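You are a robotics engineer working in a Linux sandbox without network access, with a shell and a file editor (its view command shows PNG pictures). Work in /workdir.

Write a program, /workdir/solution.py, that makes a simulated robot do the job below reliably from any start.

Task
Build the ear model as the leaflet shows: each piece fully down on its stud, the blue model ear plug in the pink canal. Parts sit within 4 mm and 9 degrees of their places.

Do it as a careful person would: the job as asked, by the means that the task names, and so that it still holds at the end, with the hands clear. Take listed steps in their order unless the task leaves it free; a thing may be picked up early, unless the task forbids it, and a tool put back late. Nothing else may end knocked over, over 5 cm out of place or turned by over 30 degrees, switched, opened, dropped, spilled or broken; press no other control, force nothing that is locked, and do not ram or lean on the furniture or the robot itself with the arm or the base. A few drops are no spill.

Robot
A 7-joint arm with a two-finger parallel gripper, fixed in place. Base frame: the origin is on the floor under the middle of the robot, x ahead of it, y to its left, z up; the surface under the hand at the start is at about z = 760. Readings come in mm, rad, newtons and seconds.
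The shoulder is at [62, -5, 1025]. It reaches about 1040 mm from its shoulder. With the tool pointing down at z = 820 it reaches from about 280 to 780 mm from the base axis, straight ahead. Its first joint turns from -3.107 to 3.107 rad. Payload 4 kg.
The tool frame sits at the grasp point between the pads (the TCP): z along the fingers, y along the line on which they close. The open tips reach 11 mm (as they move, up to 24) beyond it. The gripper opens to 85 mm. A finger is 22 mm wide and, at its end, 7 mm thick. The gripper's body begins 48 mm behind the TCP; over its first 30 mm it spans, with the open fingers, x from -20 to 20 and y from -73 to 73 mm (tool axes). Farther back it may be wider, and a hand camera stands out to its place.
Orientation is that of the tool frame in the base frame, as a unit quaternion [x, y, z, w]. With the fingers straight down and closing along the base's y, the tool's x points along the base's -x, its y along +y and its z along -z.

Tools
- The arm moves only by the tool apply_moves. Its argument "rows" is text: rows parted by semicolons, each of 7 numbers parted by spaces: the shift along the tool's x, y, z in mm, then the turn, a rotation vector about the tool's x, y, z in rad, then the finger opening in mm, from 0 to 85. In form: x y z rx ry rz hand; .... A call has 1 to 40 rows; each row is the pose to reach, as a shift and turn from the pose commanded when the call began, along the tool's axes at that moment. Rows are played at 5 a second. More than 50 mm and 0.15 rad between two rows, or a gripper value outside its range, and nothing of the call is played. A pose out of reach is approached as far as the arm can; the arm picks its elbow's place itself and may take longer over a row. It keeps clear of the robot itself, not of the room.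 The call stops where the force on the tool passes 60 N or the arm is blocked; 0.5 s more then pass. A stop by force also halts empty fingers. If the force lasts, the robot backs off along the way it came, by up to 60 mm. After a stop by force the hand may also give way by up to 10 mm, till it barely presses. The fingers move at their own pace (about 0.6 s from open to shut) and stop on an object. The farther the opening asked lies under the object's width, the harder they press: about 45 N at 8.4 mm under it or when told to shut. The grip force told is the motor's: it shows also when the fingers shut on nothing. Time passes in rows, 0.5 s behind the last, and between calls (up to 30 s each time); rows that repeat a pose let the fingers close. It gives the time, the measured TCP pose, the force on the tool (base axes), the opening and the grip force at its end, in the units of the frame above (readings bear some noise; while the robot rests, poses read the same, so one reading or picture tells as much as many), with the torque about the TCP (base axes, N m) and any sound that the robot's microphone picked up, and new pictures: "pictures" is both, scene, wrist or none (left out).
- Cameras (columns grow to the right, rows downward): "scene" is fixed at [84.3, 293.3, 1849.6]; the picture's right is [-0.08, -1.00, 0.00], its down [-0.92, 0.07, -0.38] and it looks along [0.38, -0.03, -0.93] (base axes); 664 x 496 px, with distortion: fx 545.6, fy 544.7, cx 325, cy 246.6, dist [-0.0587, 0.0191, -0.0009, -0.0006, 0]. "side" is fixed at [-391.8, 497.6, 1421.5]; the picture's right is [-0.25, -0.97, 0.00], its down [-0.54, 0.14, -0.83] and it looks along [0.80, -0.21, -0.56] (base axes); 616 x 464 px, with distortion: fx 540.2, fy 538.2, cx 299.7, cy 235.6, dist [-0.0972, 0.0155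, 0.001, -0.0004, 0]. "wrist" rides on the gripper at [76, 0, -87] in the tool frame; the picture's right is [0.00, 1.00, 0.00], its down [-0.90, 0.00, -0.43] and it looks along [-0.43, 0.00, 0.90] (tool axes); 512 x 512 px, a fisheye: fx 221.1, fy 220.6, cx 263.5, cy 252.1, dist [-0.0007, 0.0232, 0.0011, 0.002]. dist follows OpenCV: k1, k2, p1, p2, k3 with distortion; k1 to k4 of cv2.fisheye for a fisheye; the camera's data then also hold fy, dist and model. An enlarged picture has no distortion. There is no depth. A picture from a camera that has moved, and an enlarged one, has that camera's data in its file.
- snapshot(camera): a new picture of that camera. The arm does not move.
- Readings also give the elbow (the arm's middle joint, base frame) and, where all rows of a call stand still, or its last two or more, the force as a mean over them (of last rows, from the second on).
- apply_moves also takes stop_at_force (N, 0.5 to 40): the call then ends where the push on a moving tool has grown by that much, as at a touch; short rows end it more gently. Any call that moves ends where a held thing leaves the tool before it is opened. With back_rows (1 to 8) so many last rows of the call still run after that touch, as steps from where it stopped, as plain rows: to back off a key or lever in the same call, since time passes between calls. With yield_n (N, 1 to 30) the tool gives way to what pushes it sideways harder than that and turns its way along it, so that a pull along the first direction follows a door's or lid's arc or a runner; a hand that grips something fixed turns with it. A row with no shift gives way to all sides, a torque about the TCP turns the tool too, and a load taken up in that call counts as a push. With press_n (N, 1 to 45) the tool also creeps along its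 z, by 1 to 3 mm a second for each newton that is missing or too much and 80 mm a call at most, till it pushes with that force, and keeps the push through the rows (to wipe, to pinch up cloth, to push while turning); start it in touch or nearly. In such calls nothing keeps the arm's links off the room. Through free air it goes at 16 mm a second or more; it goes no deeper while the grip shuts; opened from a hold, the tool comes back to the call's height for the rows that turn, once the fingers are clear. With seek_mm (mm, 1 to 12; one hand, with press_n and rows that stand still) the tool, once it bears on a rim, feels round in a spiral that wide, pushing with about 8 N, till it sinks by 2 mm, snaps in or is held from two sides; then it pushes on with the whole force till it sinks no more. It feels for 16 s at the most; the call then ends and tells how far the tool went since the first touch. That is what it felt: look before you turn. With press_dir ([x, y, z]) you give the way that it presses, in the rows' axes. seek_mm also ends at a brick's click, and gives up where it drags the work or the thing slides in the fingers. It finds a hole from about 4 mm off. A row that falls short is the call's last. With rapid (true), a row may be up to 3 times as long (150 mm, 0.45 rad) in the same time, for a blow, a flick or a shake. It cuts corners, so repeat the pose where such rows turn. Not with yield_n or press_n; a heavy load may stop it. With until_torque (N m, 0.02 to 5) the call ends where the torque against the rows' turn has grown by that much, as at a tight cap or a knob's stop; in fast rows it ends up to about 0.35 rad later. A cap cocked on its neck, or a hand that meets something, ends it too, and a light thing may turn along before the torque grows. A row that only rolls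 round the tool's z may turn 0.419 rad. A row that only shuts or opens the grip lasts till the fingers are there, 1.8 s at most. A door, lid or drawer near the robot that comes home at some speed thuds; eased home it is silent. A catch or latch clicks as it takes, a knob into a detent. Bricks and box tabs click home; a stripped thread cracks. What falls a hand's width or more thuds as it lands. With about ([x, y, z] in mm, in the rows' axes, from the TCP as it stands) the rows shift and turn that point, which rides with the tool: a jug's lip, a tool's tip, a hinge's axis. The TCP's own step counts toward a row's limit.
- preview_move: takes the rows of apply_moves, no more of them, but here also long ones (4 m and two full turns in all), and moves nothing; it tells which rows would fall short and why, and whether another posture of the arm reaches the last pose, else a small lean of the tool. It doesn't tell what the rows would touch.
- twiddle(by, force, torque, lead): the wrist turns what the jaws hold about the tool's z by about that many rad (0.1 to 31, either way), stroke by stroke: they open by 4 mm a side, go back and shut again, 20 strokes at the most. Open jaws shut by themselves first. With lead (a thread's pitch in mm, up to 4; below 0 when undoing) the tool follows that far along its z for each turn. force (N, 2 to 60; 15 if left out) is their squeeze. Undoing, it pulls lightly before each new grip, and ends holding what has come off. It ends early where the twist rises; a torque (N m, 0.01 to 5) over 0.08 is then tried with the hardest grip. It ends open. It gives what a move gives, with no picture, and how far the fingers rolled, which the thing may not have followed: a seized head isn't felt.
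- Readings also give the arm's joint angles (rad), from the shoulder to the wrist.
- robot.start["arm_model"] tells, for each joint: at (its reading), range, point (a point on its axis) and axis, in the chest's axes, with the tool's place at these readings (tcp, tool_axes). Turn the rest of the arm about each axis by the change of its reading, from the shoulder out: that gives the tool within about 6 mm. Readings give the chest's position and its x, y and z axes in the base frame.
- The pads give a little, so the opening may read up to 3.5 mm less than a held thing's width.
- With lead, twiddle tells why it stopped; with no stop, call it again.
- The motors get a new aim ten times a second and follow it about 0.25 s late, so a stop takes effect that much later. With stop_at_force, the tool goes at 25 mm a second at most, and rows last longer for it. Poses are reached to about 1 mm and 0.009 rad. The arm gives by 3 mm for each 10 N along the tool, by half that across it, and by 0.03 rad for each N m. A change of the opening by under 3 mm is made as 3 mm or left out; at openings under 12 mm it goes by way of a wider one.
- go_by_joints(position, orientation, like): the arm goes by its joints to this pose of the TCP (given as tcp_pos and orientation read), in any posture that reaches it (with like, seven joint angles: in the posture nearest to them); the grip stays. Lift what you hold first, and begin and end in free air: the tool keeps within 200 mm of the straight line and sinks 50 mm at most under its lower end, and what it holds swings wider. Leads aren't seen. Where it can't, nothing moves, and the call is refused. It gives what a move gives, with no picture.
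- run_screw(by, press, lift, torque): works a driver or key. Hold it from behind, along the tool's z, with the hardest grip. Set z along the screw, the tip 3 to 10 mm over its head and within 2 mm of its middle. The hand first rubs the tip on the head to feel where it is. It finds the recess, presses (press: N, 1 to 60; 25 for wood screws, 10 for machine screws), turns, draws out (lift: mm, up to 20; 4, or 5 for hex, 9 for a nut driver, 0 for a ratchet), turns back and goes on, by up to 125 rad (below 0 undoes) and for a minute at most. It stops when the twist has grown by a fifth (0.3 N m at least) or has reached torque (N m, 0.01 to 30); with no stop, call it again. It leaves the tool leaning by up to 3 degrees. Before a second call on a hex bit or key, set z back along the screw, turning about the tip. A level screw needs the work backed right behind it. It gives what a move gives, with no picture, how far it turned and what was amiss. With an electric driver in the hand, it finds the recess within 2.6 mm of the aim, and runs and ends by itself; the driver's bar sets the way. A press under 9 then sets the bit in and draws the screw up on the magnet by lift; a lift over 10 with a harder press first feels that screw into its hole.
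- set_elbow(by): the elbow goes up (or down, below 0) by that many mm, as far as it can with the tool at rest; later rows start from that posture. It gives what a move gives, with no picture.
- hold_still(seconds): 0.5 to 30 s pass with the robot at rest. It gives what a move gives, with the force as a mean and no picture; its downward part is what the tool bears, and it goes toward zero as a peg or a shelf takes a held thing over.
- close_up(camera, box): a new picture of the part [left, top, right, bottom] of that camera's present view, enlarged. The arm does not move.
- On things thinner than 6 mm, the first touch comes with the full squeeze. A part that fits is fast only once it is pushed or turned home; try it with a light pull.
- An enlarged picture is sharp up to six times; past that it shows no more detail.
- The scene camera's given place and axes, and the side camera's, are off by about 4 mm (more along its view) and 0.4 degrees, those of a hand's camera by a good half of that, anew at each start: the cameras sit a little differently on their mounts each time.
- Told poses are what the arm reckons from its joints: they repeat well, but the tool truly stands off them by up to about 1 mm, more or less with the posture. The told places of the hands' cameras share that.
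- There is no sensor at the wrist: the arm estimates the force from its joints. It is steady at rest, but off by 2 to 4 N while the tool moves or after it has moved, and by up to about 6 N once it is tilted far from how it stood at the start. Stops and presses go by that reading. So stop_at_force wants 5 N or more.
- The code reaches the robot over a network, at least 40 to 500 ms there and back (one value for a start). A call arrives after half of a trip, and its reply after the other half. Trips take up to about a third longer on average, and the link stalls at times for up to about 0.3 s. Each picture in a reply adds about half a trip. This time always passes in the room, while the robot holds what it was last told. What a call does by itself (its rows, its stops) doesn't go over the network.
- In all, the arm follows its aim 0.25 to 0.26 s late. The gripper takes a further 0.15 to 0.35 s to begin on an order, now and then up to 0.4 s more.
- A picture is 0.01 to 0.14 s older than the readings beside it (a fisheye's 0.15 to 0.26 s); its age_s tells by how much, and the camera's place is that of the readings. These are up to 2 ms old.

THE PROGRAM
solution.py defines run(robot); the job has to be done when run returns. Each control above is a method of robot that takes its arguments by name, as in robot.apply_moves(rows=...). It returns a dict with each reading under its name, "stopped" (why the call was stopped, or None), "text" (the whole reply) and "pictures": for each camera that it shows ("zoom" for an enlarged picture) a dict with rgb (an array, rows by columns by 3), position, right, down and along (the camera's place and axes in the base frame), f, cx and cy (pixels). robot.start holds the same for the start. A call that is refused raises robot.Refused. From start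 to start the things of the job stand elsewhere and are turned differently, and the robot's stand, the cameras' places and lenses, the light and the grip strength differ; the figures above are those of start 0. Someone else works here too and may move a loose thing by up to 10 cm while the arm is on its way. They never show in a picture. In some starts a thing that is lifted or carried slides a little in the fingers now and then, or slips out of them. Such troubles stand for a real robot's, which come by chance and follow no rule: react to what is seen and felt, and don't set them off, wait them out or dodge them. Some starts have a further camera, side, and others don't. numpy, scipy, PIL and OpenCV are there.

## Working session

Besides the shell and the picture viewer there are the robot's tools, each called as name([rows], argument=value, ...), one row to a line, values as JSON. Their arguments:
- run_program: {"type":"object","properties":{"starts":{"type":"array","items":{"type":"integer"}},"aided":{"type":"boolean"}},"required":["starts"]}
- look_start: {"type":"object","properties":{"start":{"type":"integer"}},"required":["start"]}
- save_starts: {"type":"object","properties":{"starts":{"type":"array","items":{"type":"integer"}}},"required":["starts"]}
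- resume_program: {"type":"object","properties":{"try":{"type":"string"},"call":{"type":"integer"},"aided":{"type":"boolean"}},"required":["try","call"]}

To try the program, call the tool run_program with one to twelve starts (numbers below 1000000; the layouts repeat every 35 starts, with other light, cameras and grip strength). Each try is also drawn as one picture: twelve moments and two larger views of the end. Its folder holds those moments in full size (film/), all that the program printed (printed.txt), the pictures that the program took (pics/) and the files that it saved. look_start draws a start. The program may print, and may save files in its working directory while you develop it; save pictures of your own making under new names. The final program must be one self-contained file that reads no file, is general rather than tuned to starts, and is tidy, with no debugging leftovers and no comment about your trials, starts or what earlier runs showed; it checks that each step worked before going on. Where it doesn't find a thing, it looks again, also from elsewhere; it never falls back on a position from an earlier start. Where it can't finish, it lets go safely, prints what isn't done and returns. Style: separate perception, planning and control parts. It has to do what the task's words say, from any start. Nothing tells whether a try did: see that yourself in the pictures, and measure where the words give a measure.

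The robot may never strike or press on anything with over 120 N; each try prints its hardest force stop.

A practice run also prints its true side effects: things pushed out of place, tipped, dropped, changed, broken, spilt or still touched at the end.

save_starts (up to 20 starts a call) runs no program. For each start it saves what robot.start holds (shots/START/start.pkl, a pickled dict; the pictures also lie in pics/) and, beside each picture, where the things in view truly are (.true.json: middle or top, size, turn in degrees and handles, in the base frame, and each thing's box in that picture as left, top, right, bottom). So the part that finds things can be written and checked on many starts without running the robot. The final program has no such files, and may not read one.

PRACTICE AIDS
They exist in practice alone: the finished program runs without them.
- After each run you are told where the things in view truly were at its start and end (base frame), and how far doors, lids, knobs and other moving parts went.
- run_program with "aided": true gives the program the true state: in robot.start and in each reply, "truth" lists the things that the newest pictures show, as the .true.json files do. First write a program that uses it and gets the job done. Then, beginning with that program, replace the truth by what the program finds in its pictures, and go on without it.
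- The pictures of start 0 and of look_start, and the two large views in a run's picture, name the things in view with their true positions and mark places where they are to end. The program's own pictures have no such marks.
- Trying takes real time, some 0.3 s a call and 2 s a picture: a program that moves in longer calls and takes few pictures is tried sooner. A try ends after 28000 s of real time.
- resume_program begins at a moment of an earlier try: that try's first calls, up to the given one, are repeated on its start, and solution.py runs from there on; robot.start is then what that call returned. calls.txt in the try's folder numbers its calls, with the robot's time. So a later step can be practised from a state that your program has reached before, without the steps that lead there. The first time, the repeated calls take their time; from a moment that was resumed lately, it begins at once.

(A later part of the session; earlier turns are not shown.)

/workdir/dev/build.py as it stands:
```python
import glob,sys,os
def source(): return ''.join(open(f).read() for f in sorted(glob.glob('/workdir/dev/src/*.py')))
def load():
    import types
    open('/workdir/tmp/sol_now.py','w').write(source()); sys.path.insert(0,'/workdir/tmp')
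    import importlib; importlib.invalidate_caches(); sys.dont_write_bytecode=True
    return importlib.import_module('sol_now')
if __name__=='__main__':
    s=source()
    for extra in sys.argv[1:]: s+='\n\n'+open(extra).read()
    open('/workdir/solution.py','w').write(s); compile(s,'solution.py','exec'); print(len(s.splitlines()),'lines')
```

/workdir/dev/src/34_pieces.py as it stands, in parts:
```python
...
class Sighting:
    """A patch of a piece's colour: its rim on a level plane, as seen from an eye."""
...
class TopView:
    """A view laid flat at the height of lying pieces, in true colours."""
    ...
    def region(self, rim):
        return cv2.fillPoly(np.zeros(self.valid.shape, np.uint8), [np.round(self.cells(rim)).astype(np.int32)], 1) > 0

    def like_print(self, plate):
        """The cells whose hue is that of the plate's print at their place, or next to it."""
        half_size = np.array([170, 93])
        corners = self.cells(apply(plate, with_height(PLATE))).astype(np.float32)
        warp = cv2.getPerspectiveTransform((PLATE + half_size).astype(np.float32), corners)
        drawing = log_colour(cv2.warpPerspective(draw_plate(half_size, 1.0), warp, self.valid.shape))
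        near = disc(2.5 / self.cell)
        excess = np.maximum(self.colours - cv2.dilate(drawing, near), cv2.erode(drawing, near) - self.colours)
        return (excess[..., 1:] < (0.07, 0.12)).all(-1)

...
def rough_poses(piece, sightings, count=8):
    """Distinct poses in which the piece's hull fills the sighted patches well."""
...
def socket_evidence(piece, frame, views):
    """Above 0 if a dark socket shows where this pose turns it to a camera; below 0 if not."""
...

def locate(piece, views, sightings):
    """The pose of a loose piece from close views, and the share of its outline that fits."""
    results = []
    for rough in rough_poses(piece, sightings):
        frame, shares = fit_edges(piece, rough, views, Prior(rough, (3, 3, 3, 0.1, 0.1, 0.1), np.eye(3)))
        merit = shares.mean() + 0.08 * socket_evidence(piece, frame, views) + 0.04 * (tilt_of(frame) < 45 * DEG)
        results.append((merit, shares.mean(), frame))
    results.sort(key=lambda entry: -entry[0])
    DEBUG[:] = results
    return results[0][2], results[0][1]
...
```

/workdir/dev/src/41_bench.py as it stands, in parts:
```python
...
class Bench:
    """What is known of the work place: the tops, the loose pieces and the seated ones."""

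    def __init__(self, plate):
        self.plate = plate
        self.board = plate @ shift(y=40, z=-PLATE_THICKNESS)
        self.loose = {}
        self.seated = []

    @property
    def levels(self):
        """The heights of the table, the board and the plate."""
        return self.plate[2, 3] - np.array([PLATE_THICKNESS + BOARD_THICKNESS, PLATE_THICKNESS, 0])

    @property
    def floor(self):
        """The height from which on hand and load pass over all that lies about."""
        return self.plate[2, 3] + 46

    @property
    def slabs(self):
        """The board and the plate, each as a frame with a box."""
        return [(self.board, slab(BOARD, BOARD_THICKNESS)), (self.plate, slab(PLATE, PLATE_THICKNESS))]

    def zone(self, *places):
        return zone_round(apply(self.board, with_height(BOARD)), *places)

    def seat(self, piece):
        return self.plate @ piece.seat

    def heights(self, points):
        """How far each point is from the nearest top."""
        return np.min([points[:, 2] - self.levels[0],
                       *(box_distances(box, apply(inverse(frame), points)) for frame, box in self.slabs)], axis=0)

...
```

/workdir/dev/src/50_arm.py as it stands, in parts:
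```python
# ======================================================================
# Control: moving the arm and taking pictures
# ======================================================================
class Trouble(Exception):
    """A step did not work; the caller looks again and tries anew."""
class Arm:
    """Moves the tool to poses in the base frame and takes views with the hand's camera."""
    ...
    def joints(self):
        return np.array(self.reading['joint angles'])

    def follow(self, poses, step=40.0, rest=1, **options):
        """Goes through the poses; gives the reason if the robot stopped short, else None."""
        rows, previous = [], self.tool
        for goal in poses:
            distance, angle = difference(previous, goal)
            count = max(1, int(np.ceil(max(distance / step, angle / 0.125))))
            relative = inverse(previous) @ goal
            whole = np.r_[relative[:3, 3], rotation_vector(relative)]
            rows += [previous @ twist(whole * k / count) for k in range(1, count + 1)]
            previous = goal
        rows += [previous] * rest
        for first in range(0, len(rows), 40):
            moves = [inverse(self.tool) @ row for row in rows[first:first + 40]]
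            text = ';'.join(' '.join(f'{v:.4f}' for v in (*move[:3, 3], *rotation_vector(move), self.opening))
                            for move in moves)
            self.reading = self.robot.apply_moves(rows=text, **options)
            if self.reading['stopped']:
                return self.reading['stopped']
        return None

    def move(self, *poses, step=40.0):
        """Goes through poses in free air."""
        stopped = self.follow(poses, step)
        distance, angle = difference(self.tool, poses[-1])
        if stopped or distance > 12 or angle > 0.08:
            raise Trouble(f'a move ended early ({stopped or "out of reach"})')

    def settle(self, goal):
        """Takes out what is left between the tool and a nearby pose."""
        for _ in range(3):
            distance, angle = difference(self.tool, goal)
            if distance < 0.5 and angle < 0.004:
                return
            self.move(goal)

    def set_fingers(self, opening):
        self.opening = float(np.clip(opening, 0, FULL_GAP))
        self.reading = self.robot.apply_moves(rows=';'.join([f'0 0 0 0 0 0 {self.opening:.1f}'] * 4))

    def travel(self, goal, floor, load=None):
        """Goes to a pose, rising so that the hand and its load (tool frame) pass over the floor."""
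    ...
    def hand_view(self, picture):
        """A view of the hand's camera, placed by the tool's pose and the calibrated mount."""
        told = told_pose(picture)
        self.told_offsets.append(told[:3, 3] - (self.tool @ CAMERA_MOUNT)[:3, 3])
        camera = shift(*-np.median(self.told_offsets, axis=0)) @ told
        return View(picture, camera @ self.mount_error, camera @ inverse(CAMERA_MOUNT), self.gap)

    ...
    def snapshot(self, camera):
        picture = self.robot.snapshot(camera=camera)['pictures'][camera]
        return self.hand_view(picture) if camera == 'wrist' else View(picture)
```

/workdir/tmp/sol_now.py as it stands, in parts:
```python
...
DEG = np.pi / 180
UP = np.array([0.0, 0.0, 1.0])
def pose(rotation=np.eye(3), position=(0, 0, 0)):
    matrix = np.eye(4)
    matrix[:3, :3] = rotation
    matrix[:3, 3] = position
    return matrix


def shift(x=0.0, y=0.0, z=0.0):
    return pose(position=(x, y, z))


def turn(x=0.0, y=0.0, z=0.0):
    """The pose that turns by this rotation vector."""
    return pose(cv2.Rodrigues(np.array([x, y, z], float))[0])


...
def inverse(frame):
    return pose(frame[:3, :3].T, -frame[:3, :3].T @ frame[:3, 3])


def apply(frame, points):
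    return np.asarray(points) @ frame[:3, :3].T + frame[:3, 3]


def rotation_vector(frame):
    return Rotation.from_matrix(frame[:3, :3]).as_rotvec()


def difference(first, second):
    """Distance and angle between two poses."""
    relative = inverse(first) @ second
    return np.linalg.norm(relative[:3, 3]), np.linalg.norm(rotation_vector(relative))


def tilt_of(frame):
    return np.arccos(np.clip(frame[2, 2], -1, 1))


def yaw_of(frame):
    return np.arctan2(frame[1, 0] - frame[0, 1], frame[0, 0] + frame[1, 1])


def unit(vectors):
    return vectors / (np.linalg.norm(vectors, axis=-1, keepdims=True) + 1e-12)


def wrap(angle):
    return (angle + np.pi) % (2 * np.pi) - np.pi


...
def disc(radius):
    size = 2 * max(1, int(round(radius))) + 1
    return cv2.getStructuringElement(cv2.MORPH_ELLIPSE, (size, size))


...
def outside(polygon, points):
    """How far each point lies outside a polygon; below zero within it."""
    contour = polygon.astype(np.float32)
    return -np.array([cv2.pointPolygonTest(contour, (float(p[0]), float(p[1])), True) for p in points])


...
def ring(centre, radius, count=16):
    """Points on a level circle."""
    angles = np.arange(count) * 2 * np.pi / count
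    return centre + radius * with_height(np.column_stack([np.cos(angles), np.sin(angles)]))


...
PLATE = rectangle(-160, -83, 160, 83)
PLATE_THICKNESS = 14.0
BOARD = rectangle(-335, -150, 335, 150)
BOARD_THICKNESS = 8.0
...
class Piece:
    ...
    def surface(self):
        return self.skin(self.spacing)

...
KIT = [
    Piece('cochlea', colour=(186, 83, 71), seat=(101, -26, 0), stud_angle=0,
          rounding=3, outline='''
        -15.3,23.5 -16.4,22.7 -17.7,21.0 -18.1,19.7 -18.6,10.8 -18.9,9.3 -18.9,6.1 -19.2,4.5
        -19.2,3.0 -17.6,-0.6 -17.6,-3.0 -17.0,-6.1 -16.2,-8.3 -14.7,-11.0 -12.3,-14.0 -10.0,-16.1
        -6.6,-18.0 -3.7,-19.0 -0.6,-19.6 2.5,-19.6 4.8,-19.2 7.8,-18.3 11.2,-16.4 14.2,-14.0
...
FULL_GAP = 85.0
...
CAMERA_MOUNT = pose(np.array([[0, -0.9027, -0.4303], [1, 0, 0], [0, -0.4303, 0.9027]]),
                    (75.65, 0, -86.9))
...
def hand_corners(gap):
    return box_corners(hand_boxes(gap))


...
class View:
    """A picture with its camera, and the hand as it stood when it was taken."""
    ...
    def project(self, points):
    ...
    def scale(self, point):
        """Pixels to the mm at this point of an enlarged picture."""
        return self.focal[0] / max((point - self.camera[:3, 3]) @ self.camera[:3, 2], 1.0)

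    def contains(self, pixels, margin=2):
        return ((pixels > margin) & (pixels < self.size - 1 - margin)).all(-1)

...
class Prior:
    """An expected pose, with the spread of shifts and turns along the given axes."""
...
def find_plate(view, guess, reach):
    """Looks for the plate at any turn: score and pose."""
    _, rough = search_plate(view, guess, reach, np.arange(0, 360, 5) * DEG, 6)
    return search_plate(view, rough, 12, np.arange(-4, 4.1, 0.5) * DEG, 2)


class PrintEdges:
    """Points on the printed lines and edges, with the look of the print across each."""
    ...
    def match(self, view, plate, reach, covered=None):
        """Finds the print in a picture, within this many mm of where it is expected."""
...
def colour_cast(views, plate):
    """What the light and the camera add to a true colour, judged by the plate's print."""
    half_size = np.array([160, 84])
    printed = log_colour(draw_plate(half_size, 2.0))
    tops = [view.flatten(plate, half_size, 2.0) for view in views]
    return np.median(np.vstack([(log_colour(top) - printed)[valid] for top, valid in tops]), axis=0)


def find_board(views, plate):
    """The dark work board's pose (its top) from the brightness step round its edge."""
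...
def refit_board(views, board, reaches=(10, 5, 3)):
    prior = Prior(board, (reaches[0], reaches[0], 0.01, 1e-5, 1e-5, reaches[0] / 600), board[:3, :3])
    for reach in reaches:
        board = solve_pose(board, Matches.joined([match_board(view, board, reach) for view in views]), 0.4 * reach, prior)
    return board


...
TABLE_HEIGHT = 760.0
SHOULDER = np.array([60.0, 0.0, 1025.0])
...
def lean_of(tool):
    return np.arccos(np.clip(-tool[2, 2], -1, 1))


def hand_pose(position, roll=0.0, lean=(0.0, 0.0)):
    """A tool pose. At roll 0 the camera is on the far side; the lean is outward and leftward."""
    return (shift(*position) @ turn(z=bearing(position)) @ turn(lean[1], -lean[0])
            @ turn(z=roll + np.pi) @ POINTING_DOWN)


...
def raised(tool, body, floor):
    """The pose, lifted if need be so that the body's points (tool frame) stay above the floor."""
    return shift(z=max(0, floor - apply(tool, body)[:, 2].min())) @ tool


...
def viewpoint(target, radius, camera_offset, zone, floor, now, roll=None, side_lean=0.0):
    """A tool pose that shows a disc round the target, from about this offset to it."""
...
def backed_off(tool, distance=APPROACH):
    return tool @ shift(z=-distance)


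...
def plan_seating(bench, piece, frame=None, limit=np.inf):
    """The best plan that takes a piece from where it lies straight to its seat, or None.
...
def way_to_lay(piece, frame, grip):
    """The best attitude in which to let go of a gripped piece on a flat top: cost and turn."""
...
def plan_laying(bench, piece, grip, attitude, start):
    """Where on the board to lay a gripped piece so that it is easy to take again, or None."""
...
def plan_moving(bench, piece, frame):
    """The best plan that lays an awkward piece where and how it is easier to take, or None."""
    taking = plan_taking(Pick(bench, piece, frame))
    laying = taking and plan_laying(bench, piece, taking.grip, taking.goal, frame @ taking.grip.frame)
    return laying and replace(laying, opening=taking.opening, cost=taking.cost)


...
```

```bash
cd /workdir && python - <<'EOF'
p='/workdir/dev/src/34_pieces.py'; s=open(p).read()
a=s.index('def locate(')
s=s[:a]+'''def level_prior(frame, level, shift_spread, turn_spread):
    """A prior that keeps a piece upright at this height."""
    upright = shift(*frame[:2, 3], level) @ turn(z=yaw_of(frame))
    return Prior(upright, (shift_spread, shift_spread, 0.4, 1e-4, 1e-4, turn_spread), np.eye(3))


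def fit_level(piece, frame, level, views):
    """Fits a piece as standing upright at this height, starting from a free pose."""
    middle = apply(frame, piece.middle)
    upright = turn(z=yaw_of(frame))
    prior = level_prior(shift(*middle - apply(upright, piece.middle)) @ upright, level, 3, 0.1)
    return fit_edges(piece, prior.frame, views, prior)


def locate(piece, views, sightings, level_under):
    """The pose of a loose piece from close views, and the share of its outline that fits.

    A piece that fits as well standing upright on the top under it is taken to do so.
    """
    free, upright = [], []
    for rough in rough_poses(piece, sightings):
        frame, shares = fit_edges(piece, rough, views, Prior(rough, (3, 3, 3, 0.1, 0.1, 0.1), np.eye(3)))
        merit = shares.mean() + 0.08 * socket_evidence(piece, frame, views) + 0.04 * (tilt_of(frame) < 45 * DEG)
        free.append((merit, shares.mean(), frame))
    free.sort(key=lambda result: -result[0])
    for _, _, frame in free[:3]:
        if tilt_of(frame) < 20 * DEG:
            frame, shares = fit_level(piece, frame, level_under(apply(frame, piece.middle)), views)
            upright.append((shares.mean() + 0.09, shares.mean(), frame))
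    _, share, frame = max(free + upright, key=lambda result: result[0])
    return frame, share


def covered_by(view, placed):
    """The pixels that these pieces, each with its pose, hide or touch."""
    mask = np.zeros(view.size[::-1], np.uint8)
    for piece, frame in placed:
        pixels = view.project(apply(frame, piece.surface[::3]))
        pixels = np.round(pixels[view.contains(pixels, 0)]).astype(int)
        spots = np.zeros_like(mask)
        spots[pixels[:, 1], pixels[:, 0]] = 1
        if len(pixels):
            mask |= cv2.dilate(spots, disc(min(2.0 * view.scale(frame[:3, 3]), 25)))
    return mask > 0
'''
open(p,'w').write(s)
p='/workdir/dev/src/41_bench.py'; s=open(p).read()
s=s.replace('''        self.plate = plate
        self.board = plate @ shift(y=40, z=-PLATE_THICKNESS)
''','''        self.plate = plate
        self.board = plate @ shift(y=30, z=-PLATE_THICKNESS)
''')
s=s.replace('''    def heights(self, points):''','''    @property
    def placed(self):
        """The seated pieces, each with its pose."""
        return [(piece, self.seat(piece)) for piece in self.seated]

    def note(self, piece, frame):
        """Records where a loose piece lies."""
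        corners = apply(frame, piece.corners)
        self.loose[piece] = Sighting(corners[ConvexHull(corners[:, :2]).vertices],
                                     apply(frame, piece.middle), frame[:3, 3] + 300 * UP, 1.0)

    def level_under(self, place):
        """The height of the top under a place."""
        within = [outside(outline, [apply(inverse(frame), place)])[0] < 0
                  for frame, outline in ((self.board, BOARD), (self.plate, PLATE))]
        return self.levels[2 if within[1] else int(within[0])]

    def heights(self, points):''')
open(p,'w').write(s)
p='/workdir/dev/src/50_arm.py'; s=open(p).read()
s=s.replace('''    def follow(self''','''    @property
    def holding(self):
        return self.gap > self.opening + 3

    def follow(self''')
s=s.replace('''    def set_fingers(self''','''    def feel(self, goal, force=6.0):
        """Goes slowly toward a pose until something is touched; gives the distance left."""
        self.follow([goal], step=4.0, stop_at_force=force)
        return difference(self.tool, goal)[0]

    def set_fingers(self''')
open(p,'w').write(s)
EOF
cat > dev/src/60_lookout.py <<'EOF'


# ======================================================================
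# Control: taking the camera round and keeping the bench up to date
# ======================================================================

class Lookout:
    """Answers questions about the work place by moving the hand's camera and looking."""
    # Places to survey, in the board's frame: first the board and its borders, then farther out.
    NEAR_PLACES = [(-350, -60), (-350, 130), (-115, 120), (115, 120), (350, 130), (350, -60), (115, -90), (-115, -90)]
    FAR_PLACES = [(-440, -130), (-470, 50), (-400, 230), (-200, 250), (0, 250), (200, 250), (400, 230), (470, 50),
                  (440, -130), (230, -80), (230, 70), (0, 50), (-230, 70), (-230, -80), (0, -130)]

    def __init__(self, arm):
        self.arm = arm
        self.edges = PrintEdges()
        self.bench = Bench(self.spot_plate(arm.robot.start['pictures']))
        self.cast = None
        self.mistakes = {piece: [] for piece in KIT}

    def view(self, target, radius, offset, margin=22, zone=None, **choices):
        """A view of a disc round the target, from about this offset to it."""
        zone = self.bench.zone(target) if zone is None else zone
        tool = viewpoint(target, radius, np.asarray(offset, float), zone, self.bench.floor, self.arm.tool, **choices)
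        if tool is None:
            raise Trouble('a place is out of sight')
        self.arm.travel(tool, self.bench.floor)
        return self.look(ring(target, radius + margin))

    def look(self, points):
        view = self.arm.look(points)
        view.screens = [(frame @ shift(z=-1.5), box) for frame, box in self.bench.slabs]
        return view

    def spot_plate(self, pictures):
        """The plate's rough pose from the cameras' whole views; the arm makes way if need be."""
        views = [self.arm.hand_view(picture) if name == 'wrist' else View(picture)
                 for name, picture in pictures.items()]
        guess = shift(400, 0, TABLE_HEIGHT + BOARD_THICKNESS + PLATE_THICKNESS)
        for way in (-0.7, 0.7, 0.0, None):
            score, plate = max((find_plate(view, guess, 500) for view in views), key=lambda found: found[0])
            if score > 0.6:
                return plate
            if way is not None:
                self.arm.travel(hand_pose(SHOULDER + apply(turn(z=way), (420, 0, 20))), TABLE_HEIGHT + 200)
                views = [self.arm.snapshot(name) for name in pictures]
        raise Trouble('the base plate was not found')

    def overlook_plate(self, roll=None):
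        """Finds the plate anew from above."""
        bench = self.bench
        view = self.view(bench.plate[:3, 3], 130, 340 * UP, 130, bench.zone(), roll=roll)
        score, plate = find_plate(view, bench.plate, 120)
        if score < 0.4:
            raise Trouble('the base plate is not where it was')
        bench.plate = plate

    def measure_plate(self):
        """Measures the plate's pose and the camera's mount from six well-spread views."""
        bench, roll = self.bench, 1.6 * (1 if self.arm.joints[6] > 0 else -1)
        self.overlook_plate(roll)
        views = []
        for along, share, lean in ((-70, 1, 0), (70, 1, 0.45), (-50, 0, 0.45), (50, 0, -0.45), (-70, -1, -0.45), (70, -1, 0)):
            target = apply(bench.plate, (along, 0, 0))
            back = -hand_pose(target, 0, (0, lean))[:3, 2]
            views.append(self.view(target, 80, 190 * back, zone=bench.zone(), roll=roll * share, side_lean=lean))
        for view in views:
            view.screens = []
        plate, error, share = calibrate(self.edges, views, bench.plate)
        if share < 0.3:
            raise Trouble('the print on the base plate does not fit')
        bench.plate, self.arm.mount_error = plate, self.arm.mount_error @ error
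        self.cast = colour_cast(views, plate)

    def survey(self, places):
        """Looks at these places of the board's frame from above; gives the views."""
        views = []
        for place in places:
            target = apply(self.bench.board, (*place, 0))
            views.append(self.view(target, 140, 330 * UP, 30, self.bench.zone()))
            self.note_sightings(views[-1], target, 260)
        return views

    def sightings(self, top, piece):
        """The patches in a top view that may be the piece, the best first."""
        ignored = np.zeros_like(top.valid)
        for other, frame in self.bench.placed:
            corners = apply(frame, other.corners)
            ignored |= top.region(corners[ConvexHull(top.cells(corners)).vertices])
        return [sighting for sighting in top.sightings(piece, ignored)
                if all(np.linalg.norm((sighting.place - place)[:2]) > 20 for place in self.mistakes[piece])]

    def note_sightings(self, view, centre, radius):
        """Takes what a wide view shows of the loose pieces into the bench."""
        top = TopView(view, self.cast, self.bench.plate, centre, radius, 1.25)
        for piece in KIT:
            if piece not in self.bench.seated:
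                known, found = self.bench.loose.get(piece), self.sightings(top, piece)
                if known and top.shows(known.rim):
                    near = [s for s in found if np.linalg.norm((s.place - known.place)[:2]) < 15]
                    known = self.bench.loose[piece] = near[0] if near else replace(known, score=0.1 * known.score)
                if found and found[0].score > min(known.score if known else 0, 0.6):
                    self.bench.loose[piece] = found[0]

    def find(self, piece):
        """Where a piece lies now: looks where it was, and then all round."""
        bench = self.bench
        if piece in bench.loose:
            place = bench.loose[piece].place
            self.note_sightings(self.view(place, 110, 300 * UP, 60, bench.zone()), place, 220)
        for place in self.NEAR_PLACES + self.FAR_PLACES:
            if piece in bench.loose and bench.loose[piece].score > 0.3:
                break
            self.survey([place])
        if piece not in bench.loose:
            self.mistakes[piece].clear()
            raise Trouble('it was not found')
        return bench.loose[piece].place

    def close_views(self, piece, place, swing=0.0):
        """Three close views of a place: from above, and slanting from two sides."""
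        inward = np.arctan2(*(0.6 * self.bench.plate[:2, 3] - place[:2])[::-1]) + swing
        offsets = [apply(turn(z=inward + way), (aside, 0, 165)) for way, aside in ((0, 0), (1.1, 85), (-1.1, 85))]
        return [self.view(place, piece.radius + 8, offset) for offset in offsets]

    def inspect(self, piece, swing=0.0):
        """Finds a loose piece and measures its pose."""
        bench, place = self.bench, self.find(piece)
        views = self.close_views(piece, place, swing)
        if abs(outside(BOARD, [apply(inverse(bench.board), place)])[0]) < piece.radius + 15:
            bench.board = refit_board(views, bench.board, (3, 2))
        sightings = []
        for view in views:
            found = self.sightings(TopView(view, self.cast, bench.plate, place, piece.radius + 35, 0.6), piece)
            sightings += [s for s in found if np.linalg.norm((s.place - place)[:2]) < 25][:1]
        frame, share = locate(piece, views, sightings, bench.level_under) if len(sightings) > 1 else (None, 0)
        if share < 0.5:
            bench.loose[piece].score = 0.0
            self.mistakes[piece] += [place] if share < 0.3 and sightings else []
            raise Trouble('it is not clear how it lies')
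        bench.note(piece, frame)
        return frame

    def confirm(self, piece, frame):
        """Checks from the hand's present place that a piece still lies there; refines its pose."""
        view = self.look(ring(apply(frame, piece.middle), piece.radius + 14))
        prior = Prior(frame, (2, 2, 0.3, 1e-3, 1e-3, 0.05), np.eye(3))
        frame, shares = fit_edges(piece, frame, [view], prior, (3.0, 1.5, 1.0))
        if shares[0] < 0.35:
            raise Trouble('it no longer lies where it did')
        return frame

    def in_hand(self, piece, held):
        """The held piece's pose in the tool frame, starting from what it should be."""
        view = self.look(ring(apply(self.arm.tool @ held, piece.middle), piece.radius + 12))
        frame, axes = view.tool @ held, view.tool[:3, :3]
        frame, shares = fit_edges(piece, frame, [view], Prior(frame, (2, 1, 0.5, 0.01, 0.02, 0.06), axes))
        if shares[0] < 0.4:
            raise Trouble('it does not sit in the fingers as it should')
        return inverse(view.tool) @ frame

    def plate_under(self, piece, held):
        """The plate's pose as seen from where the hand now holds a piece over its seat."""
        bench = self.bench
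        view = self.look(ring(bench.seat(piece)[:3, 3], 95))
        view.screens = []
        covered = covered_by(view, [*bench.placed, (piece, view.tool @ held)])
        plate, share = refit_plate(self.edges, view, bench.plate, covered)
        if share < 0.25:
            raise Trouble('the base plate is not where it was')
        return plate

    def is_seated(self, piece, views):
        """Whether the views show a piece in its seat."""
        seat = self.bench.seat(piece)
        prior = Prior(seat, (2, 2, 3, 0.05, 0.05, 0.05), np.eye(3))
        frame, shares = fit_edges(piece, seat, views, prior, (3.5, 2.0, 1.2, 0.8))
        off = apply(frame, piece.middle) - apply(seat, piece.middle)
        return (shares.mean() > 0.35 and np.linalg.norm(off[:2]) < 2.8 and off[2] < 2.8
                and difference(frame, seat)[1] < 7 * DEG)

    def check_seat(self, piece):
        """Looks at a piece's seat from two opposite sides."""
        place = apply(self.bench.seat(piece), piece.middle)
        aside = 75 * unit((self.arm.tool @ CAMERA_MOUNT)[:3, 3] * (1, 1, 0) - place * (1, 1, 0))
        return self.is_seated(piece, [self.view(place, piece.radius + 4, way * aside + 165 * UP, 14) for way in (1, -1)])
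EOF
cat > dev/src/70_job.py <<'EOF'


# ======================================================================
# The job
# ======================================================================

class Builder:
    """Takes the pieces one by one to their seats, checking each step."""
    ATTEMPTS = 9
    HOVER = 32.0
    SQUEEZE = 12.0

    def __init__(self, arm):
        self.arm = arm
        self.lookout = Lookout(arm)
        self.bench = self.lookout.bench
        self.load = None

    def prepare(self):
        self.arm.set_fingers(FULL_GAP)
        self.lookout.measure_plate()
        views = self.lookout.survey(Lookout.NEAR_PLACES)
        for view in views:
            view.screens = []
        self.bench.board = refit_board(views, find_board(views, self.bench.plate))

    def build(self):
        for piece in KIT:
            if piece not in self.bench.seated:
                self.mount(piece)

    def mount(self, piece):
        """Tries until the piece is seen in its seat, or the attempts are used up."""
        moved = False
        for attempt in range(self.ATTEMPTS):
            try:
                frame = self.lookout.inspect(piece, 0.5 * (-1) ** attempt * (attempt > 0))
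                limit = plan_seating(self.bench, piece).cost + (8 if moved else 2.5)
                plan = plan_seating(self.bench, piece, frame, limit) if tilt_of(frame) < 1 * DEG else None
                if plan:
                    self.take(piece, frame, plan)
                    self.seat(piece, plan)
                    return print(f'{piece.name}: seated')
                plan = plan_moving(self.bench, piece, frame)
                if not plan:
                    raise Trouble('there is no way to grip it')
                self.take(piece, frame, plan)
                self.lay(plan)
                moved = True
                print(f'{piece.name}: laid on the board for a better grip')
            except Trouble as trouble:
                print(f'{piece.name}: {trouble}')
                self.recover()

    def carry(self, goal):
        """Travels with the load until the tool is at the goal."""
        piece, grip = self.load
        self.arm.travel(goal, self.bench.floor, apply(inverse(grip.frame), piece.corners))
        self.check_hold()

    def check_hold(self):
        if not self.arm.holding:
            raise Trouble('it slipped out of the fingers')

    def take(self, piece, frame, plan):
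        """Grips a lying piece and lifts it."""
        arm, grip = self.arm, plan.grip
        arm.travel(backed_off(frame @ grip.frame), self.bench.floor)
        arm.set_fingers(plan.opening)
        frame = self.lookout.confirm(piece, frame)
        tool = frame @ grip.frame
        arm.settle(backed_off(tool))
        if arm.feel(tool) > 2.5:
            arm.move(backed_off(tool))
            raise Trouble('the fingers met something on their way down')
        arm.set_fingers(grip.width - self.SQUEEZE)
        if not -4.5 < arm.gap - grip.width < 2.5:
            self.let_go(plan.opening)
            raise Trouble('the fingers did not close on it as planned')
        held = inverse(arm.tool) @ frame
        held[1, 3] = inverse(grip.frame)[1, 3]
        self.load = (piece, replace(grip, frame=inverse(held)))
        arm.move(shift(z=10) @ arm.tool, shift(z=50) @ arm.tool, step=12)
        self.check_hold()

    def let_go(self, opening):
        """Opens the fingers and draws them clear."""
        arm = self.arm
        arm.set_fingers(opening)
        self.load = None
        arm.move(backed_off(arm.tool, 12), backed_off(arm.tool), step=10)
        arm.set_fingers(FULL_GAP)

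    def lay(self, plan):
        """Lays the load down on the board."""
        piece, grip = self.load
        tool = plan.goal @ grip.frame
        self.carry(shift(z=self.HOVER) @ tool)
        self.arm.feel(shift(z=-5) @ tool)
        self.bench.note(piece, plan.goal)
        self.let_go(plan.release)

    def measure_load(self):
        piece, grip = self.load
        held = self.lookout.in_hand(piece, inverse(grip.frame))
        self.load = (piece, replace(grip, frame=inverse(held)))
        return held

    def seat(self, piece, plan):
        """Sets the load on its stud, lets go, and looks whether it sits."""
        arm, bench = self.arm, self.bench
        held = self.measure_load()
        self.carry(shift(z=self.HOVER) @ bench.seat(piece) @ inverse(held))
        for _ in range(3):
            held = self.measure_load()
            goal = self.lookout.plate_under(piece, held) @ piece.seat @ inverse(held)
            arm.settle(shift(z=self.HOVER) @ goal)
            if arm.feel(shift(z=10) @ goal) < 2:
                arm.settle(shift(z=10) @ goal)
                arm.feel(shift(z=-5) @ goal)
            self.check_hold()
            if (inverse(goal) @ arm.tool)[2, 3] > -2.5:
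                break
            arm.move(shift(z=self.HOVER) @ goal, step=12)
        else:
            raise Trouble('it does not go down on its stud')
        self.let_go(plan.release)
        if not self.lookout.check_seat(piece):
            bench.note(piece, bench.seat(piece))
            raise Trouble('it is not seen in its seat')
        bench.seated.append(piece)
        bench.loose.pop(piece, None)

    def recover(self):
        """Gets the hand empty, open and clear after a step that went wrong."""
        arm = self.arm
        arm.follow([raised(arm.tool, hand_corners(arm.gap), self.bench.floor)], step=12)
        if self.load and arm.holding:
            piece, grip = self.load
            _, attitude = way_to_lay(piece, arm.tool @ inverse(grip.frame), grip)
            self.lay(plan_laying(self.bench, piece, grip, attitude, arm.tool))
        self.load = None
        arm.set_fingers(FULL_GAP)


def run(robot):
    builder = Builder(Arm(robot))
    builder.prepare()
    builder.build()
EOF
python - <<'EOF'
p='/workdir/dev/src/34_pieces.py'; s=open(p).read()
s=s.replace('''    def like_print(self''','''    def shows(self, rim):
        """Whether all round this rim is in view."""
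        cells = np.round(self.cells(np.vstack([rim + step for step in ring(np.zeros(3), 12, 4)]))).astype(int)
        return bool(((cells >= 0) & (cells < len(self.valid))).all() and self.valid[cells[:, 1], cells[:, 0]].all())

    def like_print(self''')
open(p,'w').write(s)
EOF
cat > dev/debug.py <<'EOF'
# ---- development hooks, never part of the final program
import pickle, time, traceback, os
_TR={}; _LOG=[]; _T0=time.time(); _CUR=[None]
def _r(x,n=1): return np.round(np.asarray(x,float),n).tolist()
def _keep(v): return dict(picture=v.picture,camera=v.camera,tool=v.tool,gap=v.gap,screens=v.screens)
def _say(*a): print('   .',*a)
def _dev(A,B):
    return f'd{_r(A[:3,3]-B[:3,3])} r{_r(rotation_vector(A@inverse(B))/DEG)}'
def _vs(piece,F):
    t=_TR.get(piece.name)
    if not t: return ''
    c=apply(F,(piece.corners.min(0)+piece.corners.max(0))/2)
    return f"| truth d{_r(c-t['centre'])} tilt {tilt_of(F)/DEG:.0f}/{t['tilt']} dyaw {wrap(np.arctan2(F[1,0],F[0,0])-t['yaw']*DEG)/DEG:.1f}"
class _Rob:
    def __init__(s,r): s.r=r; s.start=r.start; s.Refused=r.Refused; s.n=0; s.up(r.start)
    def up(s,x):
        for t in x.get('truth') or []: _TR[t['name']]=t
        return x
    def __getattr__(s,k):
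        def f(**a):
            s.n+=1; x=s.up(getattr(s.r,k)(**a))
            if x.get('stopped') and 'stop_at_force' not in a: _say('STOP',s.n,k,x['stopped'],x['tcp_pos'],x['force'])
            return x
        return f
_fit=fit_edges; _LAST=[None]
def fit_edges(piece,frame,views,prior,reaches=(2.5,1.5,1.0,0.8)):
    out=_fit(piece,frame,views,prior,reaches); _LAST[0]=(frame,views,prior,out); return out
def _wrap(cls,name,after):
    f=getattr(cls,name)
    def g(self,*a,**k):
        _LAST[0]=None; out=None
        try: out=f(self,*a,**k); return out
        finally: after(self,out,*a,**k)
    setattr(cls,name,g)
def _fitlog(tag):
    def after(self,out,piece,*a,**k):
        if not _LAST[0]: return
        F0,views,prior,(F,sh)=_LAST[0]
        _LOG.append(dict(tag=tag,piece=piece.name,views=[_keep(v) for v in views],start=F0,fit=F,shares=sh,plate=self.bench.plate,seated=[p.name for p in self.bench.seated],truth=_TR.get(piece.name),call=self.arm.robot.n))
        if tag=='hand': T=inverse(views[0].tool); F0,F1=T@F0,T@F
        else: F1=F
        _say(f'#{self.arm.robot.n} L{len(_LOG)-1}',tag,_r(sh,2),_dev(F1,F0),_vs(piece,F) if tag=='confirm' else '')
    return after
_wrap(Lookout,'confirm',_fitlog('confirm')); _wrap(Lookout,'in_hand',_fitlog('hand')); _wrap(Lookout,'is_seated',_fitlog('seated'))
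_loc=locate
def locate(piece,views,sightings,level_under):
    F,sh=_loc(piece,views,sightings,level_under); b=_CUR[0].bench
    _LOG.append(dict(tag='locate',piece=piece.name,views=[_keep(v) for v in views],fit=F,shares=sh,plate=b.plate,board=b.board,cast=_CUR[0].cast,place=b.loose[piece].place,truth=_TR.get(piece.name)))
    _say(f'#{_CUR[0].arm.robot.n} L{len(_LOG)-1} locate {piece.name} {sh:.2f} at',_r(F[:3,3],0),f'tilt {tilt_of(F)/DEG:.0f}','sight',_r([s.score for s in sightings],2),_vs(piece,F)); return F,sh
_rp=refit_plate
def refit_plate(edges,view,plate,covered=None):
    P,sh=_rp(edges,view,plate,covered); _LOG.append(dict(tag='plate',views=[_keep(view)],start=plate,fit=P,covered=covered,shares=sh)); n=len(edges.match(view,P,.8,covered).points)
    _say(f'L{len(_LOG)-1} plate {sh:.2f} n{n}',_dev(P,plate)); return P,sh
_cal=calibrate
def calibrate(edges,views,plate):
    P,E,sh=_cal(edges,views,plate); b=_TR.get('ear model base',{}); _LOG.append(dict(tag='calib',views=[_keep(v) for v in views],start=plate,fit=P,mount=E))
    _say('plate',_r(P[:3,3],2),_r(yaw_of(P)/DEG,2),'tilt',_r(tilt_of(P)/DEG,2),b.get('centre'),b.get('yaw'),'mount',_r(E[:3,3]),_r(rotation_vector(E)/DEG,2),_r(sh,2)); return P,E,sh
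_li=Lookout.__init__
def _init(self,arm): _CUR[0]=self; _li(self,arm)
Lookout.__init__=_init
_wrap(Arm,'feel',lambda s,out,goal,*a,**k: s.reading['stopped'] and _say(f'#{s.robot.n} feel left',_r((s.tool-goal)[:3,3]),'F',s.reading['force'],str(s.reading['stopped'])[:40]))
_wrap(Builder,'take',lambda s,out,p,F,pl: _say(f'#{s.arm.robot.n} take w {pl.grip.width:.1f} gap {s.arm.gap} open {pl.opening:.0f} lean {lean_of(F@pl.grip.frame)/DEG:.0f} cost {pl.cost:.1f} goal tilt {tilt_of(pl.goal)/DEG:.0f} t={time.time()-_T0:.0f}'))
_wrap(Builder,'prepare',lambda s,out: _say('board',_r(apply(inverse(s.bench.plate),s.bench.board[:3,3])),_r(wrap(yaw_of(s.bench.board)-yaw_of(s.bench.plate))/DEG,2),{p.name[:4]:_r(v.score,2) for p,v in s.bench.loose.items()}))
_run=run
def run(robot):
    try: _run(_Rob(robot))
    except Exception: traceback.print_exc(file=__import__('sys').stdout)
    finally: pickle.dump(_LOG,open('log.pkl','wb'))
EOF
python dev/build.py dev/debug.py; df -h /workdir | tail -1; du -sh runs
```

```text
2184 lines
/dev/vda        252G  2.3G   79G   3% /
624M	runs
```

run_program(starts=[9], aided=true)

```text
start 9: the program ran to its end; ended at 1630 s after 801 calls; force stops 0; side effects: none; picture: runs/013_start9/film.png
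truly, at the start (base frame, mm): ear model base middle [340.0, -120.0, 778.0], turned -90.0 degrees; outer ear middle [481.0, 38.0, 779.0], turned -173.0 degrees; wide canal piece middle [318.0, 98.0, 777.0], turned 0.0 degrees; narrow canal piece middle [429.0, -500.0, 769.0], turned 134.0 degrees; eardrum middle [528.0, -208.0, 776.0], turned 144.0 degrees; hammer bone middle [330.0, 211.0, 777.0], turned 41.0 degrees; anvil bone middle [241.0, -335.0, 777.0], turned 179.0 degrees; stirrup bone middle [521.0, -134.0, 776.0], turned 128.0 degrees; balance organ middle [531.0, -512.0, 770.0], turned 57.0 degrees; cochlea middle [560.0, -326.0, 772.0], turned 14.0 degrees; nerve middle [502.0, 185.0, 777.0], turned -101.0 degrees; throat tube middle [296.0, -433.0, 777.0], turned -31.0 degrees; model ear plug middle [545.0, 296.0, 769.0], turned -92.0 degrees; walnut work board middle [380.0, -120.0, 764.0], turned -90.0 degrees
truly, at the end (base frame, mm): ear model base middle [340.0, -120.0, 778.0], turned -90.0 degrees; outer ear middle [341.0, 3.0, 793.0], turned -90.0 degrees; wide canal piece middle [340.0, -54.0, 791.0], turned -90.0 degrees; narrow canal piece middle [340.0, -100.0, 791.0], turned -90.0 degrees; eardrum middle [342.0, -120.0, 790.0], turned -90.0 degrees; hammer bone middle [362.0, -134.0, 791.0], turned -92.0 degrees; anvil bone middle [363.0, -162.0, 791.0], turned -90.0 degrees; stirrup bone middle [348.0, -175.0, 790.0], turned -91.0 degrees; balance organ middle [376.0, -213.0, 792.0], turned -90.0 degrees; cochlea middle [481.0, -284.0, 778.0], turned 152.0 degrees; nerve middle [343.0, -246.0, 791.0], turned -90.0 degrees; throat tube middle [292.0, -173.0, 791.0], turned -90.0 degrees; model ear plug middle [340.0, -52.0, 802.0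], turned -90.0 degrees; walnut work board middle [380.0, -120.0, 764.0], turned -90.0 degrees; ear model leaflet middle [697.0, 43.0, 893.0], turned -93.0 degrees
truly, parts that move: right mouse button slides from 0 (shut) to 1 (open) mm: -0 at the start, -0 to -0 on the way, -0 at the end; camera swivel arm turns from -90 (shut) to 90 (open) degrees: -0 at the start, -0 to -0 on the way, -0 at the end; mouse wheel turns from 0 (shut) to 360 (open) degrees: -0 at the start, -0 to -0 on the way, -0 at the end; left mouse button slides from 0 (shut) to 1 (open) mm: -0 at the start, -0 to -0 on the way, -0 at the end; ear plug case lid turns from 0 (shut) to 170 (open) degrees: 26 at the start, 26 to 26 on the way, 26 at the end
#670 L73 locate wide canal piece 0.90 at [469.0, 165.0, 768.0] tilt 0 sight [0.85, 0.68, 0.89] | truth d[-0.4, -0.4, -0.2] tilt 0/0 dyaw 0.3
   . #675 L74 confirm [0.97] d[-0.0, -0.1, 0.1] r[0.0, 0.0, 0.1] | truth d[-0.5, -0.6, -0.1] tilt 0/0 dyaw 0.3
   . #681 take w 42.0 gap 41.6 open 58 lean 0 cost 1.6 goal tilt 0 t=628
   . #682 L75 hand [0.98] d[0.2, 0.1, -0.0] r[-0.1, -0.3, -0.4] 
   . #684 L76 hand [0.97] d[-0.2, -0.1, 0.4] r[-0.0, 0.3, -0.0] 
   . L77 plate 0.65 n257 d[-0.5, 0.1, -0.1] r[-0.0, -0.0, -0.0]
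   . #693 feel left [0.2, -0.4, 4.4] F [1.0, 1.4, 0.1] stopped in row 5: the force on the tool 
   . #702 L78 seated [0.75, 0.92] d[-0.5, -0.7, -0.3] r[0.6, -0.6, 0.2] 
wide canal piece: seated
   . #712 L79 locate outer ear 0.82 at [478.0, 39.0, 768.0] tilt 0 sight [0.91, 0.27, 0.27] | truth d[-0.6, -0.2, 0.6] tilt 0/0 dyaw -0.3
   . #717 L80 confirm [0.78] d[0.3, -0.2, -0.0] r[0.0, 0.0, 0.3] | truth d[-0.2, -0.3, 0.5] tilt 0/0 dyaw -0.0
   . #723 take w 52.0 gap 52.1 open 68 lean 0 cost 4.8 goal tilt 0 t=658
   . #724 L81 hand [0.81] d[0.1, -0.1, -0.2] r[0.1, 0.4, 0.1] 
   . #728 L82 hand [0.78] d[-0.6, 0.3, 0.4] r[0.1, 0.3, 0.1] 
   . L83 plate 0.81 n97 d[-0.5, -0.1, -0.1] r[-0.0, 0.0, -0.1]
   . #735 feel left [0.1, -0.3, 4.4] F [2.4, 1.0, -0.5] stopped in row 5: the force on the tool 
   . #744 L84 seated [0.82, 0.85] d[-0.6, 0.4, -1.1] r[3.2, 0.9, -0.1] 
outer ear: seated
   . #754 L85 locate model ear plug 0.91 at [545.0, 294.0, 760.0] tilt 0 sight [0.85, 0.91, 0.87] | truth d[-0.3, -0.1, -0.5] tilt 0/0 dyaw -0.1
   . #757 L86 confirm [0.03] d[-0.2, 0.0, -0.0] r[0.0, -0.0, 0.1] | truth d[78.4, -13.1, -0.5] tilt 0/0 dyaw 4.1
   . #757 take w 19.0 gap 34.8 open 35 lean 0 cost 3.2 goal tilt 0 t=686
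model ear plug: it no longer lies where it did
   . #771 L87 locate model ear plug 0.82 at [466.0, 307.0, 760.0] tilt 0 sight [0.89, 0.91, 0.85] | truth d[0.2, -0.4, -0.5] tilt 0/0 dyaw 0.5
   . #774 L88 confirm [0.94] d[-0.1, 0.5, -0.0] r[-0.0, -0.0, -0.1] | truth d[0.1, 0.1, -0.5] tilt 0/0 dyaw 0.4
   . #780 take w 19.0 gap 18.9 open 35 lean 0 cost 3.2 goal tilt 0 t=702
   . #781 L89 hand [0.86] d[-0.3, -0.1, 0.2] r[0.1, -0.2, 0.3] 
   . #783 L90 hand [0.85] d[-0.2, 0.1, 0.3] r[0.1, -0.3, -0.1] 
   . L91 plate 0.61 n159 d[-0.5, -0.1, -0.0] r[-0.0, 0.0, -0.1]
   . #792 feel left [-0.2, -0.2, 3.3] F [1.3, 0.5, -0.6] stopped in row 5: the force on the tool 
   . #801 L92 seated [0.9, 0.93] d[-0.7, 0.2, -0.9] r[1.1, 0.4, -0.0] 
model ear plug: seated
```

```bash
cd /workdir && head -75 runs/013_start9/printed.txt | cut -c1-190
```

```text
   . plate [339.76, -119.94, 782.21] -90.03 tilt 0.07 [340.0, -120.0, 778.0] -90.0 mount [1.9, -0.3, -1.4] [0.16, -0.08, -0.0] 0.7
   . board [-2.1, 41.9, -14.0] 0.13 {'hamm': 0.88, 'wide': 0.92, 'oute': 0.91, 'nerv': 0.93, 'mode': 0.9, 'stir': 0.91, 'coch': 0.94, 'eard': 0.97, 'bala': 0.87, 'narr': 0.92, 'thro': 0.94, 
   . #51 L1 locate cochlea 0.93 at [559.0, -329.0, 760.0] tilt 0 sight [0.94, 0.93, 0.82] | truth d[-1.2, -0.5, -0.0] tilt 0/0 dyaw 0.4
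   . #56 L2 confirm [0.94] d[0.3, 0.1, -0.3] r[0.0, 0.0, -0.5] | truth d[-0.8, -0.5, -0.3] tilt 0/0 dyaw -0.0
   . #62 take w 37.1 gap 36.7 open 53 lean 0 cost 1.4 goal tilt 0 t=47
   . #63 L3 hand [0.93] d[-0.2, -0.2, 0.5] r[0.1, 0.3, -0.9] 
   . STOP 65 go_by_joints the held thing left the tool; the commanded pose is now the measured one [437.8, -276.0, 880.9] [-0.6, 0.5, 0.0]
cochlea: a move ended early (the held thing left the tool; the commanded pose is now the measured one)
   . #85 L4 locate cochlea 0.61 at [446.0, -185.0, 777.0] tilt 22 sight [0.94, 0.89, 0.91] | truth d[3.2, -0.9, 10.7] tilt 22/149 dyaw 109.5
   . #90 L5 confirm [0.56] d[-1.0, 0.4, 0.1] r[-0.0, 0.0, -2.4] | truth d[2.2, -0.8, 10.8] tilt 22/149 dyaw 107.2
   . #96 take w 37.0 gap 38.9 open 53 lean 22 cost 1.6 goal tilt 0 t=74
   . #98 feel left [-0.1, 0.4, 15.0] F [0.1, -0.3, 0.3] stopped in row 8: the force on the tool 
cochlea: laid on the board for a better grip
   . #111 L6 locate cochlea 0.57 at [485.0, -279.0, 776.0] tilt 23 sight [0.98, 0.87, 0.97] | truth d[2.5, 3.5, 9.9] tilt 23/149 dyaw 110.1
   . #116 L7 confirm [0.53] d[-0.2, 0.5, 0.1] r[-0.0, -0.0, -0.3] | truth d[2.4, 4.0, 9.9] tilt 23/149 dyaw 109.8
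   . #122 take w 37.0 gap 39.2 open 53 lean 23 cost 1.6 goal tilt 0 t=92
   . #124 feel left [-0.0, 0.1, 14.6] F [1.4, 1.4, 0.4] stopped in row 8: the force on the tool 
cochlea: laid on the board for a better grip
   . #137 L8 locate cochlea 0.75 at [485.0, -281.0, 778.0] tilt 30 sight [0.98, 0.91, 0.78] | truth d[1.4, 3.8, 11.6] tilt 30/149 dyaw 107.4
   . #140 L9 confirm [0.7] d[0.6, 0.4, -0.1] r[-0.0, 0.0, -0.1] | truth d[2.1, 4.2, 11.6] tilt 30/149 dyaw 107.3
   . #146 take w 37.0 gap 39.2 open 53 lean 30 cost 2.3 goal tilt 0 t=110
   . #150 feel left [0.5, -0.1, 17.6] F [0.4, 1.1, 0.9] stopped in row 8: the force on the tool 
cochlea: laid on the board for a better grip
   . #163 L10 locate cochlea 0.61 at [488.0, -280.0, 777.0] tilt 29 sight [0.97, 0.85, 0.98] | truth d[1.6, 3.3, 10.1] tilt 29/149 dyaw 106.7
   . #166 L11 confirm [0.71] d[-0.3, -1.9, 0.4] r[0.0, 0.0, 0.2] | truth d[1.3, 1.4, 10.5] tilt 29/149 dyaw 106.9
   . #174 take w 37.1 gap 85.3 open 53 lean 29 cost 2.4 goal tilt 0 t=130
cochlea: the fingers did not close on it as planned
   . #184 L12 locate cochlea 0.68 at [486.0, -279.0, 778.0] tilt 31 sight [0.97, 0.91, 0.82] | truth d[1.7, 4.5, 11.8] tilt 31/149 dyaw 107.9
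   . #189 L13 confirm [0.71] d[0.1, 0.2, -0.1] r[-0.0, 0.0, -0.3] | truth d[1.8, 4.6, 11.7] tilt 31/149 dyaw 107.6
   . #195 take w 37.0 gap 38.9 open 53 lean 31 cost 2.2 goal tilt 0 t=146
   . #197 feel left [0.1, -0.3, 17.5] F [0.7, -0.1, 0.9] stopped in row 8: the force on the tool 
cochlea: laid on the board for a better grip
   . #210 L14 locate cochlea 0.92 at [493.0, -287.0, 790.0] tilt 154 sight [0.96, 0.96, 0.93] | truth d[-0.7, 0.6, 1.4] tilt 154/155 dyaw -1.0
   . #213 L15 confirm [0.99] d[0.4, -0.1, 0.0] r[0.0, -0.0, 0.6] | truth d[-0.3, 0.4, 1.4] tilt 154/155 dyaw -0.4
   . #219 take w 37.0 gap 36.7 open 53 lean 3 cost 25.8 goal tilt 154 t=200
   . #221 feel left [-0.1, 0.1, 4.7] F [0.4, 0.9, 0.3] stopped in row 11: the force on the tool
cochlea: laid on the board for a better grip
   . #234 L16 locate cochlea 0.93 at [484.0, -286.0, 790.0] tilt 154 sight [0.96, 0.92, 0.97] | truth d[-0.0, -0.2, 0.8] tilt 154/155 dyaw -0.6
   . #239 L17 confirm [0.98] d[0.4, 0.3, 0.2] r[0.0, 0.0, 0.4] | truth d[0.3, 0.1, 0.9] tilt 154/155 dyaw -0.2
   . #245 take w 37.0 gap 36.7 open 53 lean 2 cost 25.8 goal tilt 154 t=252
   . #247 feel left [-0.1, -0.3, 4.1] F [0.8, 0.4, -0.4] stopped in row 11: the force on the tool
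cochlea: laid on the board for a better grip
   . #258 L18 locate cochlea 0.94 at [485.0, -287.0, 791.0] tilt 154 sight [0.97, 0.95, 0.98] | truth d[0.1, -0.4, 1.5] tilt 154/155 dyaw -0.9
   . #261 L19 confirm [0.98] d[0.4, 0.1, 0.1] r[0.0, 0.0, 0.3] | truth d[0.4, -0.3, 1.6] tilt 154/155 dyaw -0.6
   . #267 take w 37.0 gap 36.7 open 53 lean 2 cost 25.8 goal tilt 154 t=306
   . #269 feel left [0.9, 0.1, 4.7] F [0.7, -0.6, 1.3] stopped in row 11: the force on the tool
cochlea: laid on the board for a better grip
   . #282 L20 locate balance organ 0.94 at [540.0, -526.0, 759.0] tilt 0 sight [0.88, 0.92, 0.71] | truth d[-1.0, -0.0, -0.6] tilt 0/0 dyaw -0.0
   . #287 L21 confirm [0.93] d[0.3, 0.0, 0.0] r[-0.0, 0.0, 0.1] | truth d[-0.7, 0.0, -0.6] tilt 0/0 dyaw 0.0
   . #293 take w 59.9 gap 59.9 open 76 lean 0 cost 2.7 goal tilt 0 t=324
   . #294 L22 hand [0.92] d[-0.2, -0.0, -0.1] r[0.2, -0.6, 2.2] 
   . #298 L23 hand [0.92] d[0.0, -0.1, 0.4] r[0.3, -0.2, -0.1] 
   . L24 plate 0.63 n420 d[-0.1, 0.1, -0.0] r[-0.0, 0.0, -0.0]
   . #307 feel left [-0.3, -0.0, 4.4] F [0.2, -0.1, 0.5] stopped in row 5: the force on the tool 
   . #316 L25 seated [0.9, 0.82] d[-0.2, -0.1, -0.8] r[0.4, -0.6, -0.1] 
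balance organ: seated
   . #326 L26 locate throat tube 0.88 at [293.0, -438.0, 768.0] tilt 0 sight [0.9, 0.92, 0.65] | truth d[-1.2, 0.0, 0.4] tilt 0/0 dyaw 0.2
   . #329 L27 confirm [0.96] d[0.3, -0.1, 0.2] r[0.0, 0.0, 0.0] | truth d[-0.9, -0.1, 0.6] tilt 0/0 dyaw 0.3
   . #335 take w 16.1 gap 16.5 open 32 lean 0 cost 3.5 goal tilt 0 t=358
   . #336 L28 hand [0.91] d[0.5, 0.3, 0.2] r[0.1, -0.3, -0.3] 
   . #340 L29 hand [0.85] d[-0.6, -0.3, 0.5] r[0.0, -0.4, 0.7] 
   . L30 plate 0.66 n247 d[0.1, -0.2, -0.2] r[0.0, 0.0, -0.1]
   . #349 feel left [-0.2, -0.2, 4.8] F [0.3, 0.3, 1.4] stopped in row 4: the force on the tool 
   . #358 L31 seated [0.84, 0.89] d[-0.5, -0.4, -0.0] r[-0.1, -1.2, -0.5] 
throat tube: seated
   . #368 L32 locate nerve 0.91 at [502.0, 176.0, 768.0] tilt 0 sight [0.96, 0.88, 0.83] | truth d[-0.5, -1.1, -0.4] tilt 0/0 dyaw -0.5
   . #371 L33 confirm [0.95] d[0.3, 0.2, 0.1] r[-0.0, -0.0, 0.0] | truth d[-0.1, -0.8, -0.2] tilt 0/0 dyaw -0.5
   . #377 take w 42.7 gap 42.9 open 59 lean 0 cost 2.0 goal tilt 0 t=392
   . #378 L34 hand [0.97] d[0.3, 0.1, -0.1] r[-0.0, 0.1, 1.5] 
   . #382 L35 hand [0.92] d[1.1, -0.1, 0.4] r[-0.0, -0.4, -3.1] 
   . L36 plate 0.87 n175 d[-0.3, -0.1, 0.0] r[-0.0, -0.0, 0.0]
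   . #391 feel left [-0.2, 0.0, 4.8] F [1.9, 0.8, 0.5] stopped in row 5: the force on the tool 
   . #400 L37 seated [0.89, 0.9] d[-0.2, -0.0, -0.5] r[0.3, -0.1, -0.4] 
nerve: seated
   . #410 L38 locate stirrup bone 0.92 at [520.0, -132.0, 768.0] tilt 0 sight [0.78, 0.85, 0.86] | truth d[-0.8, -0.5, 0.1] tilt 0/0 dyaw 0.1
```

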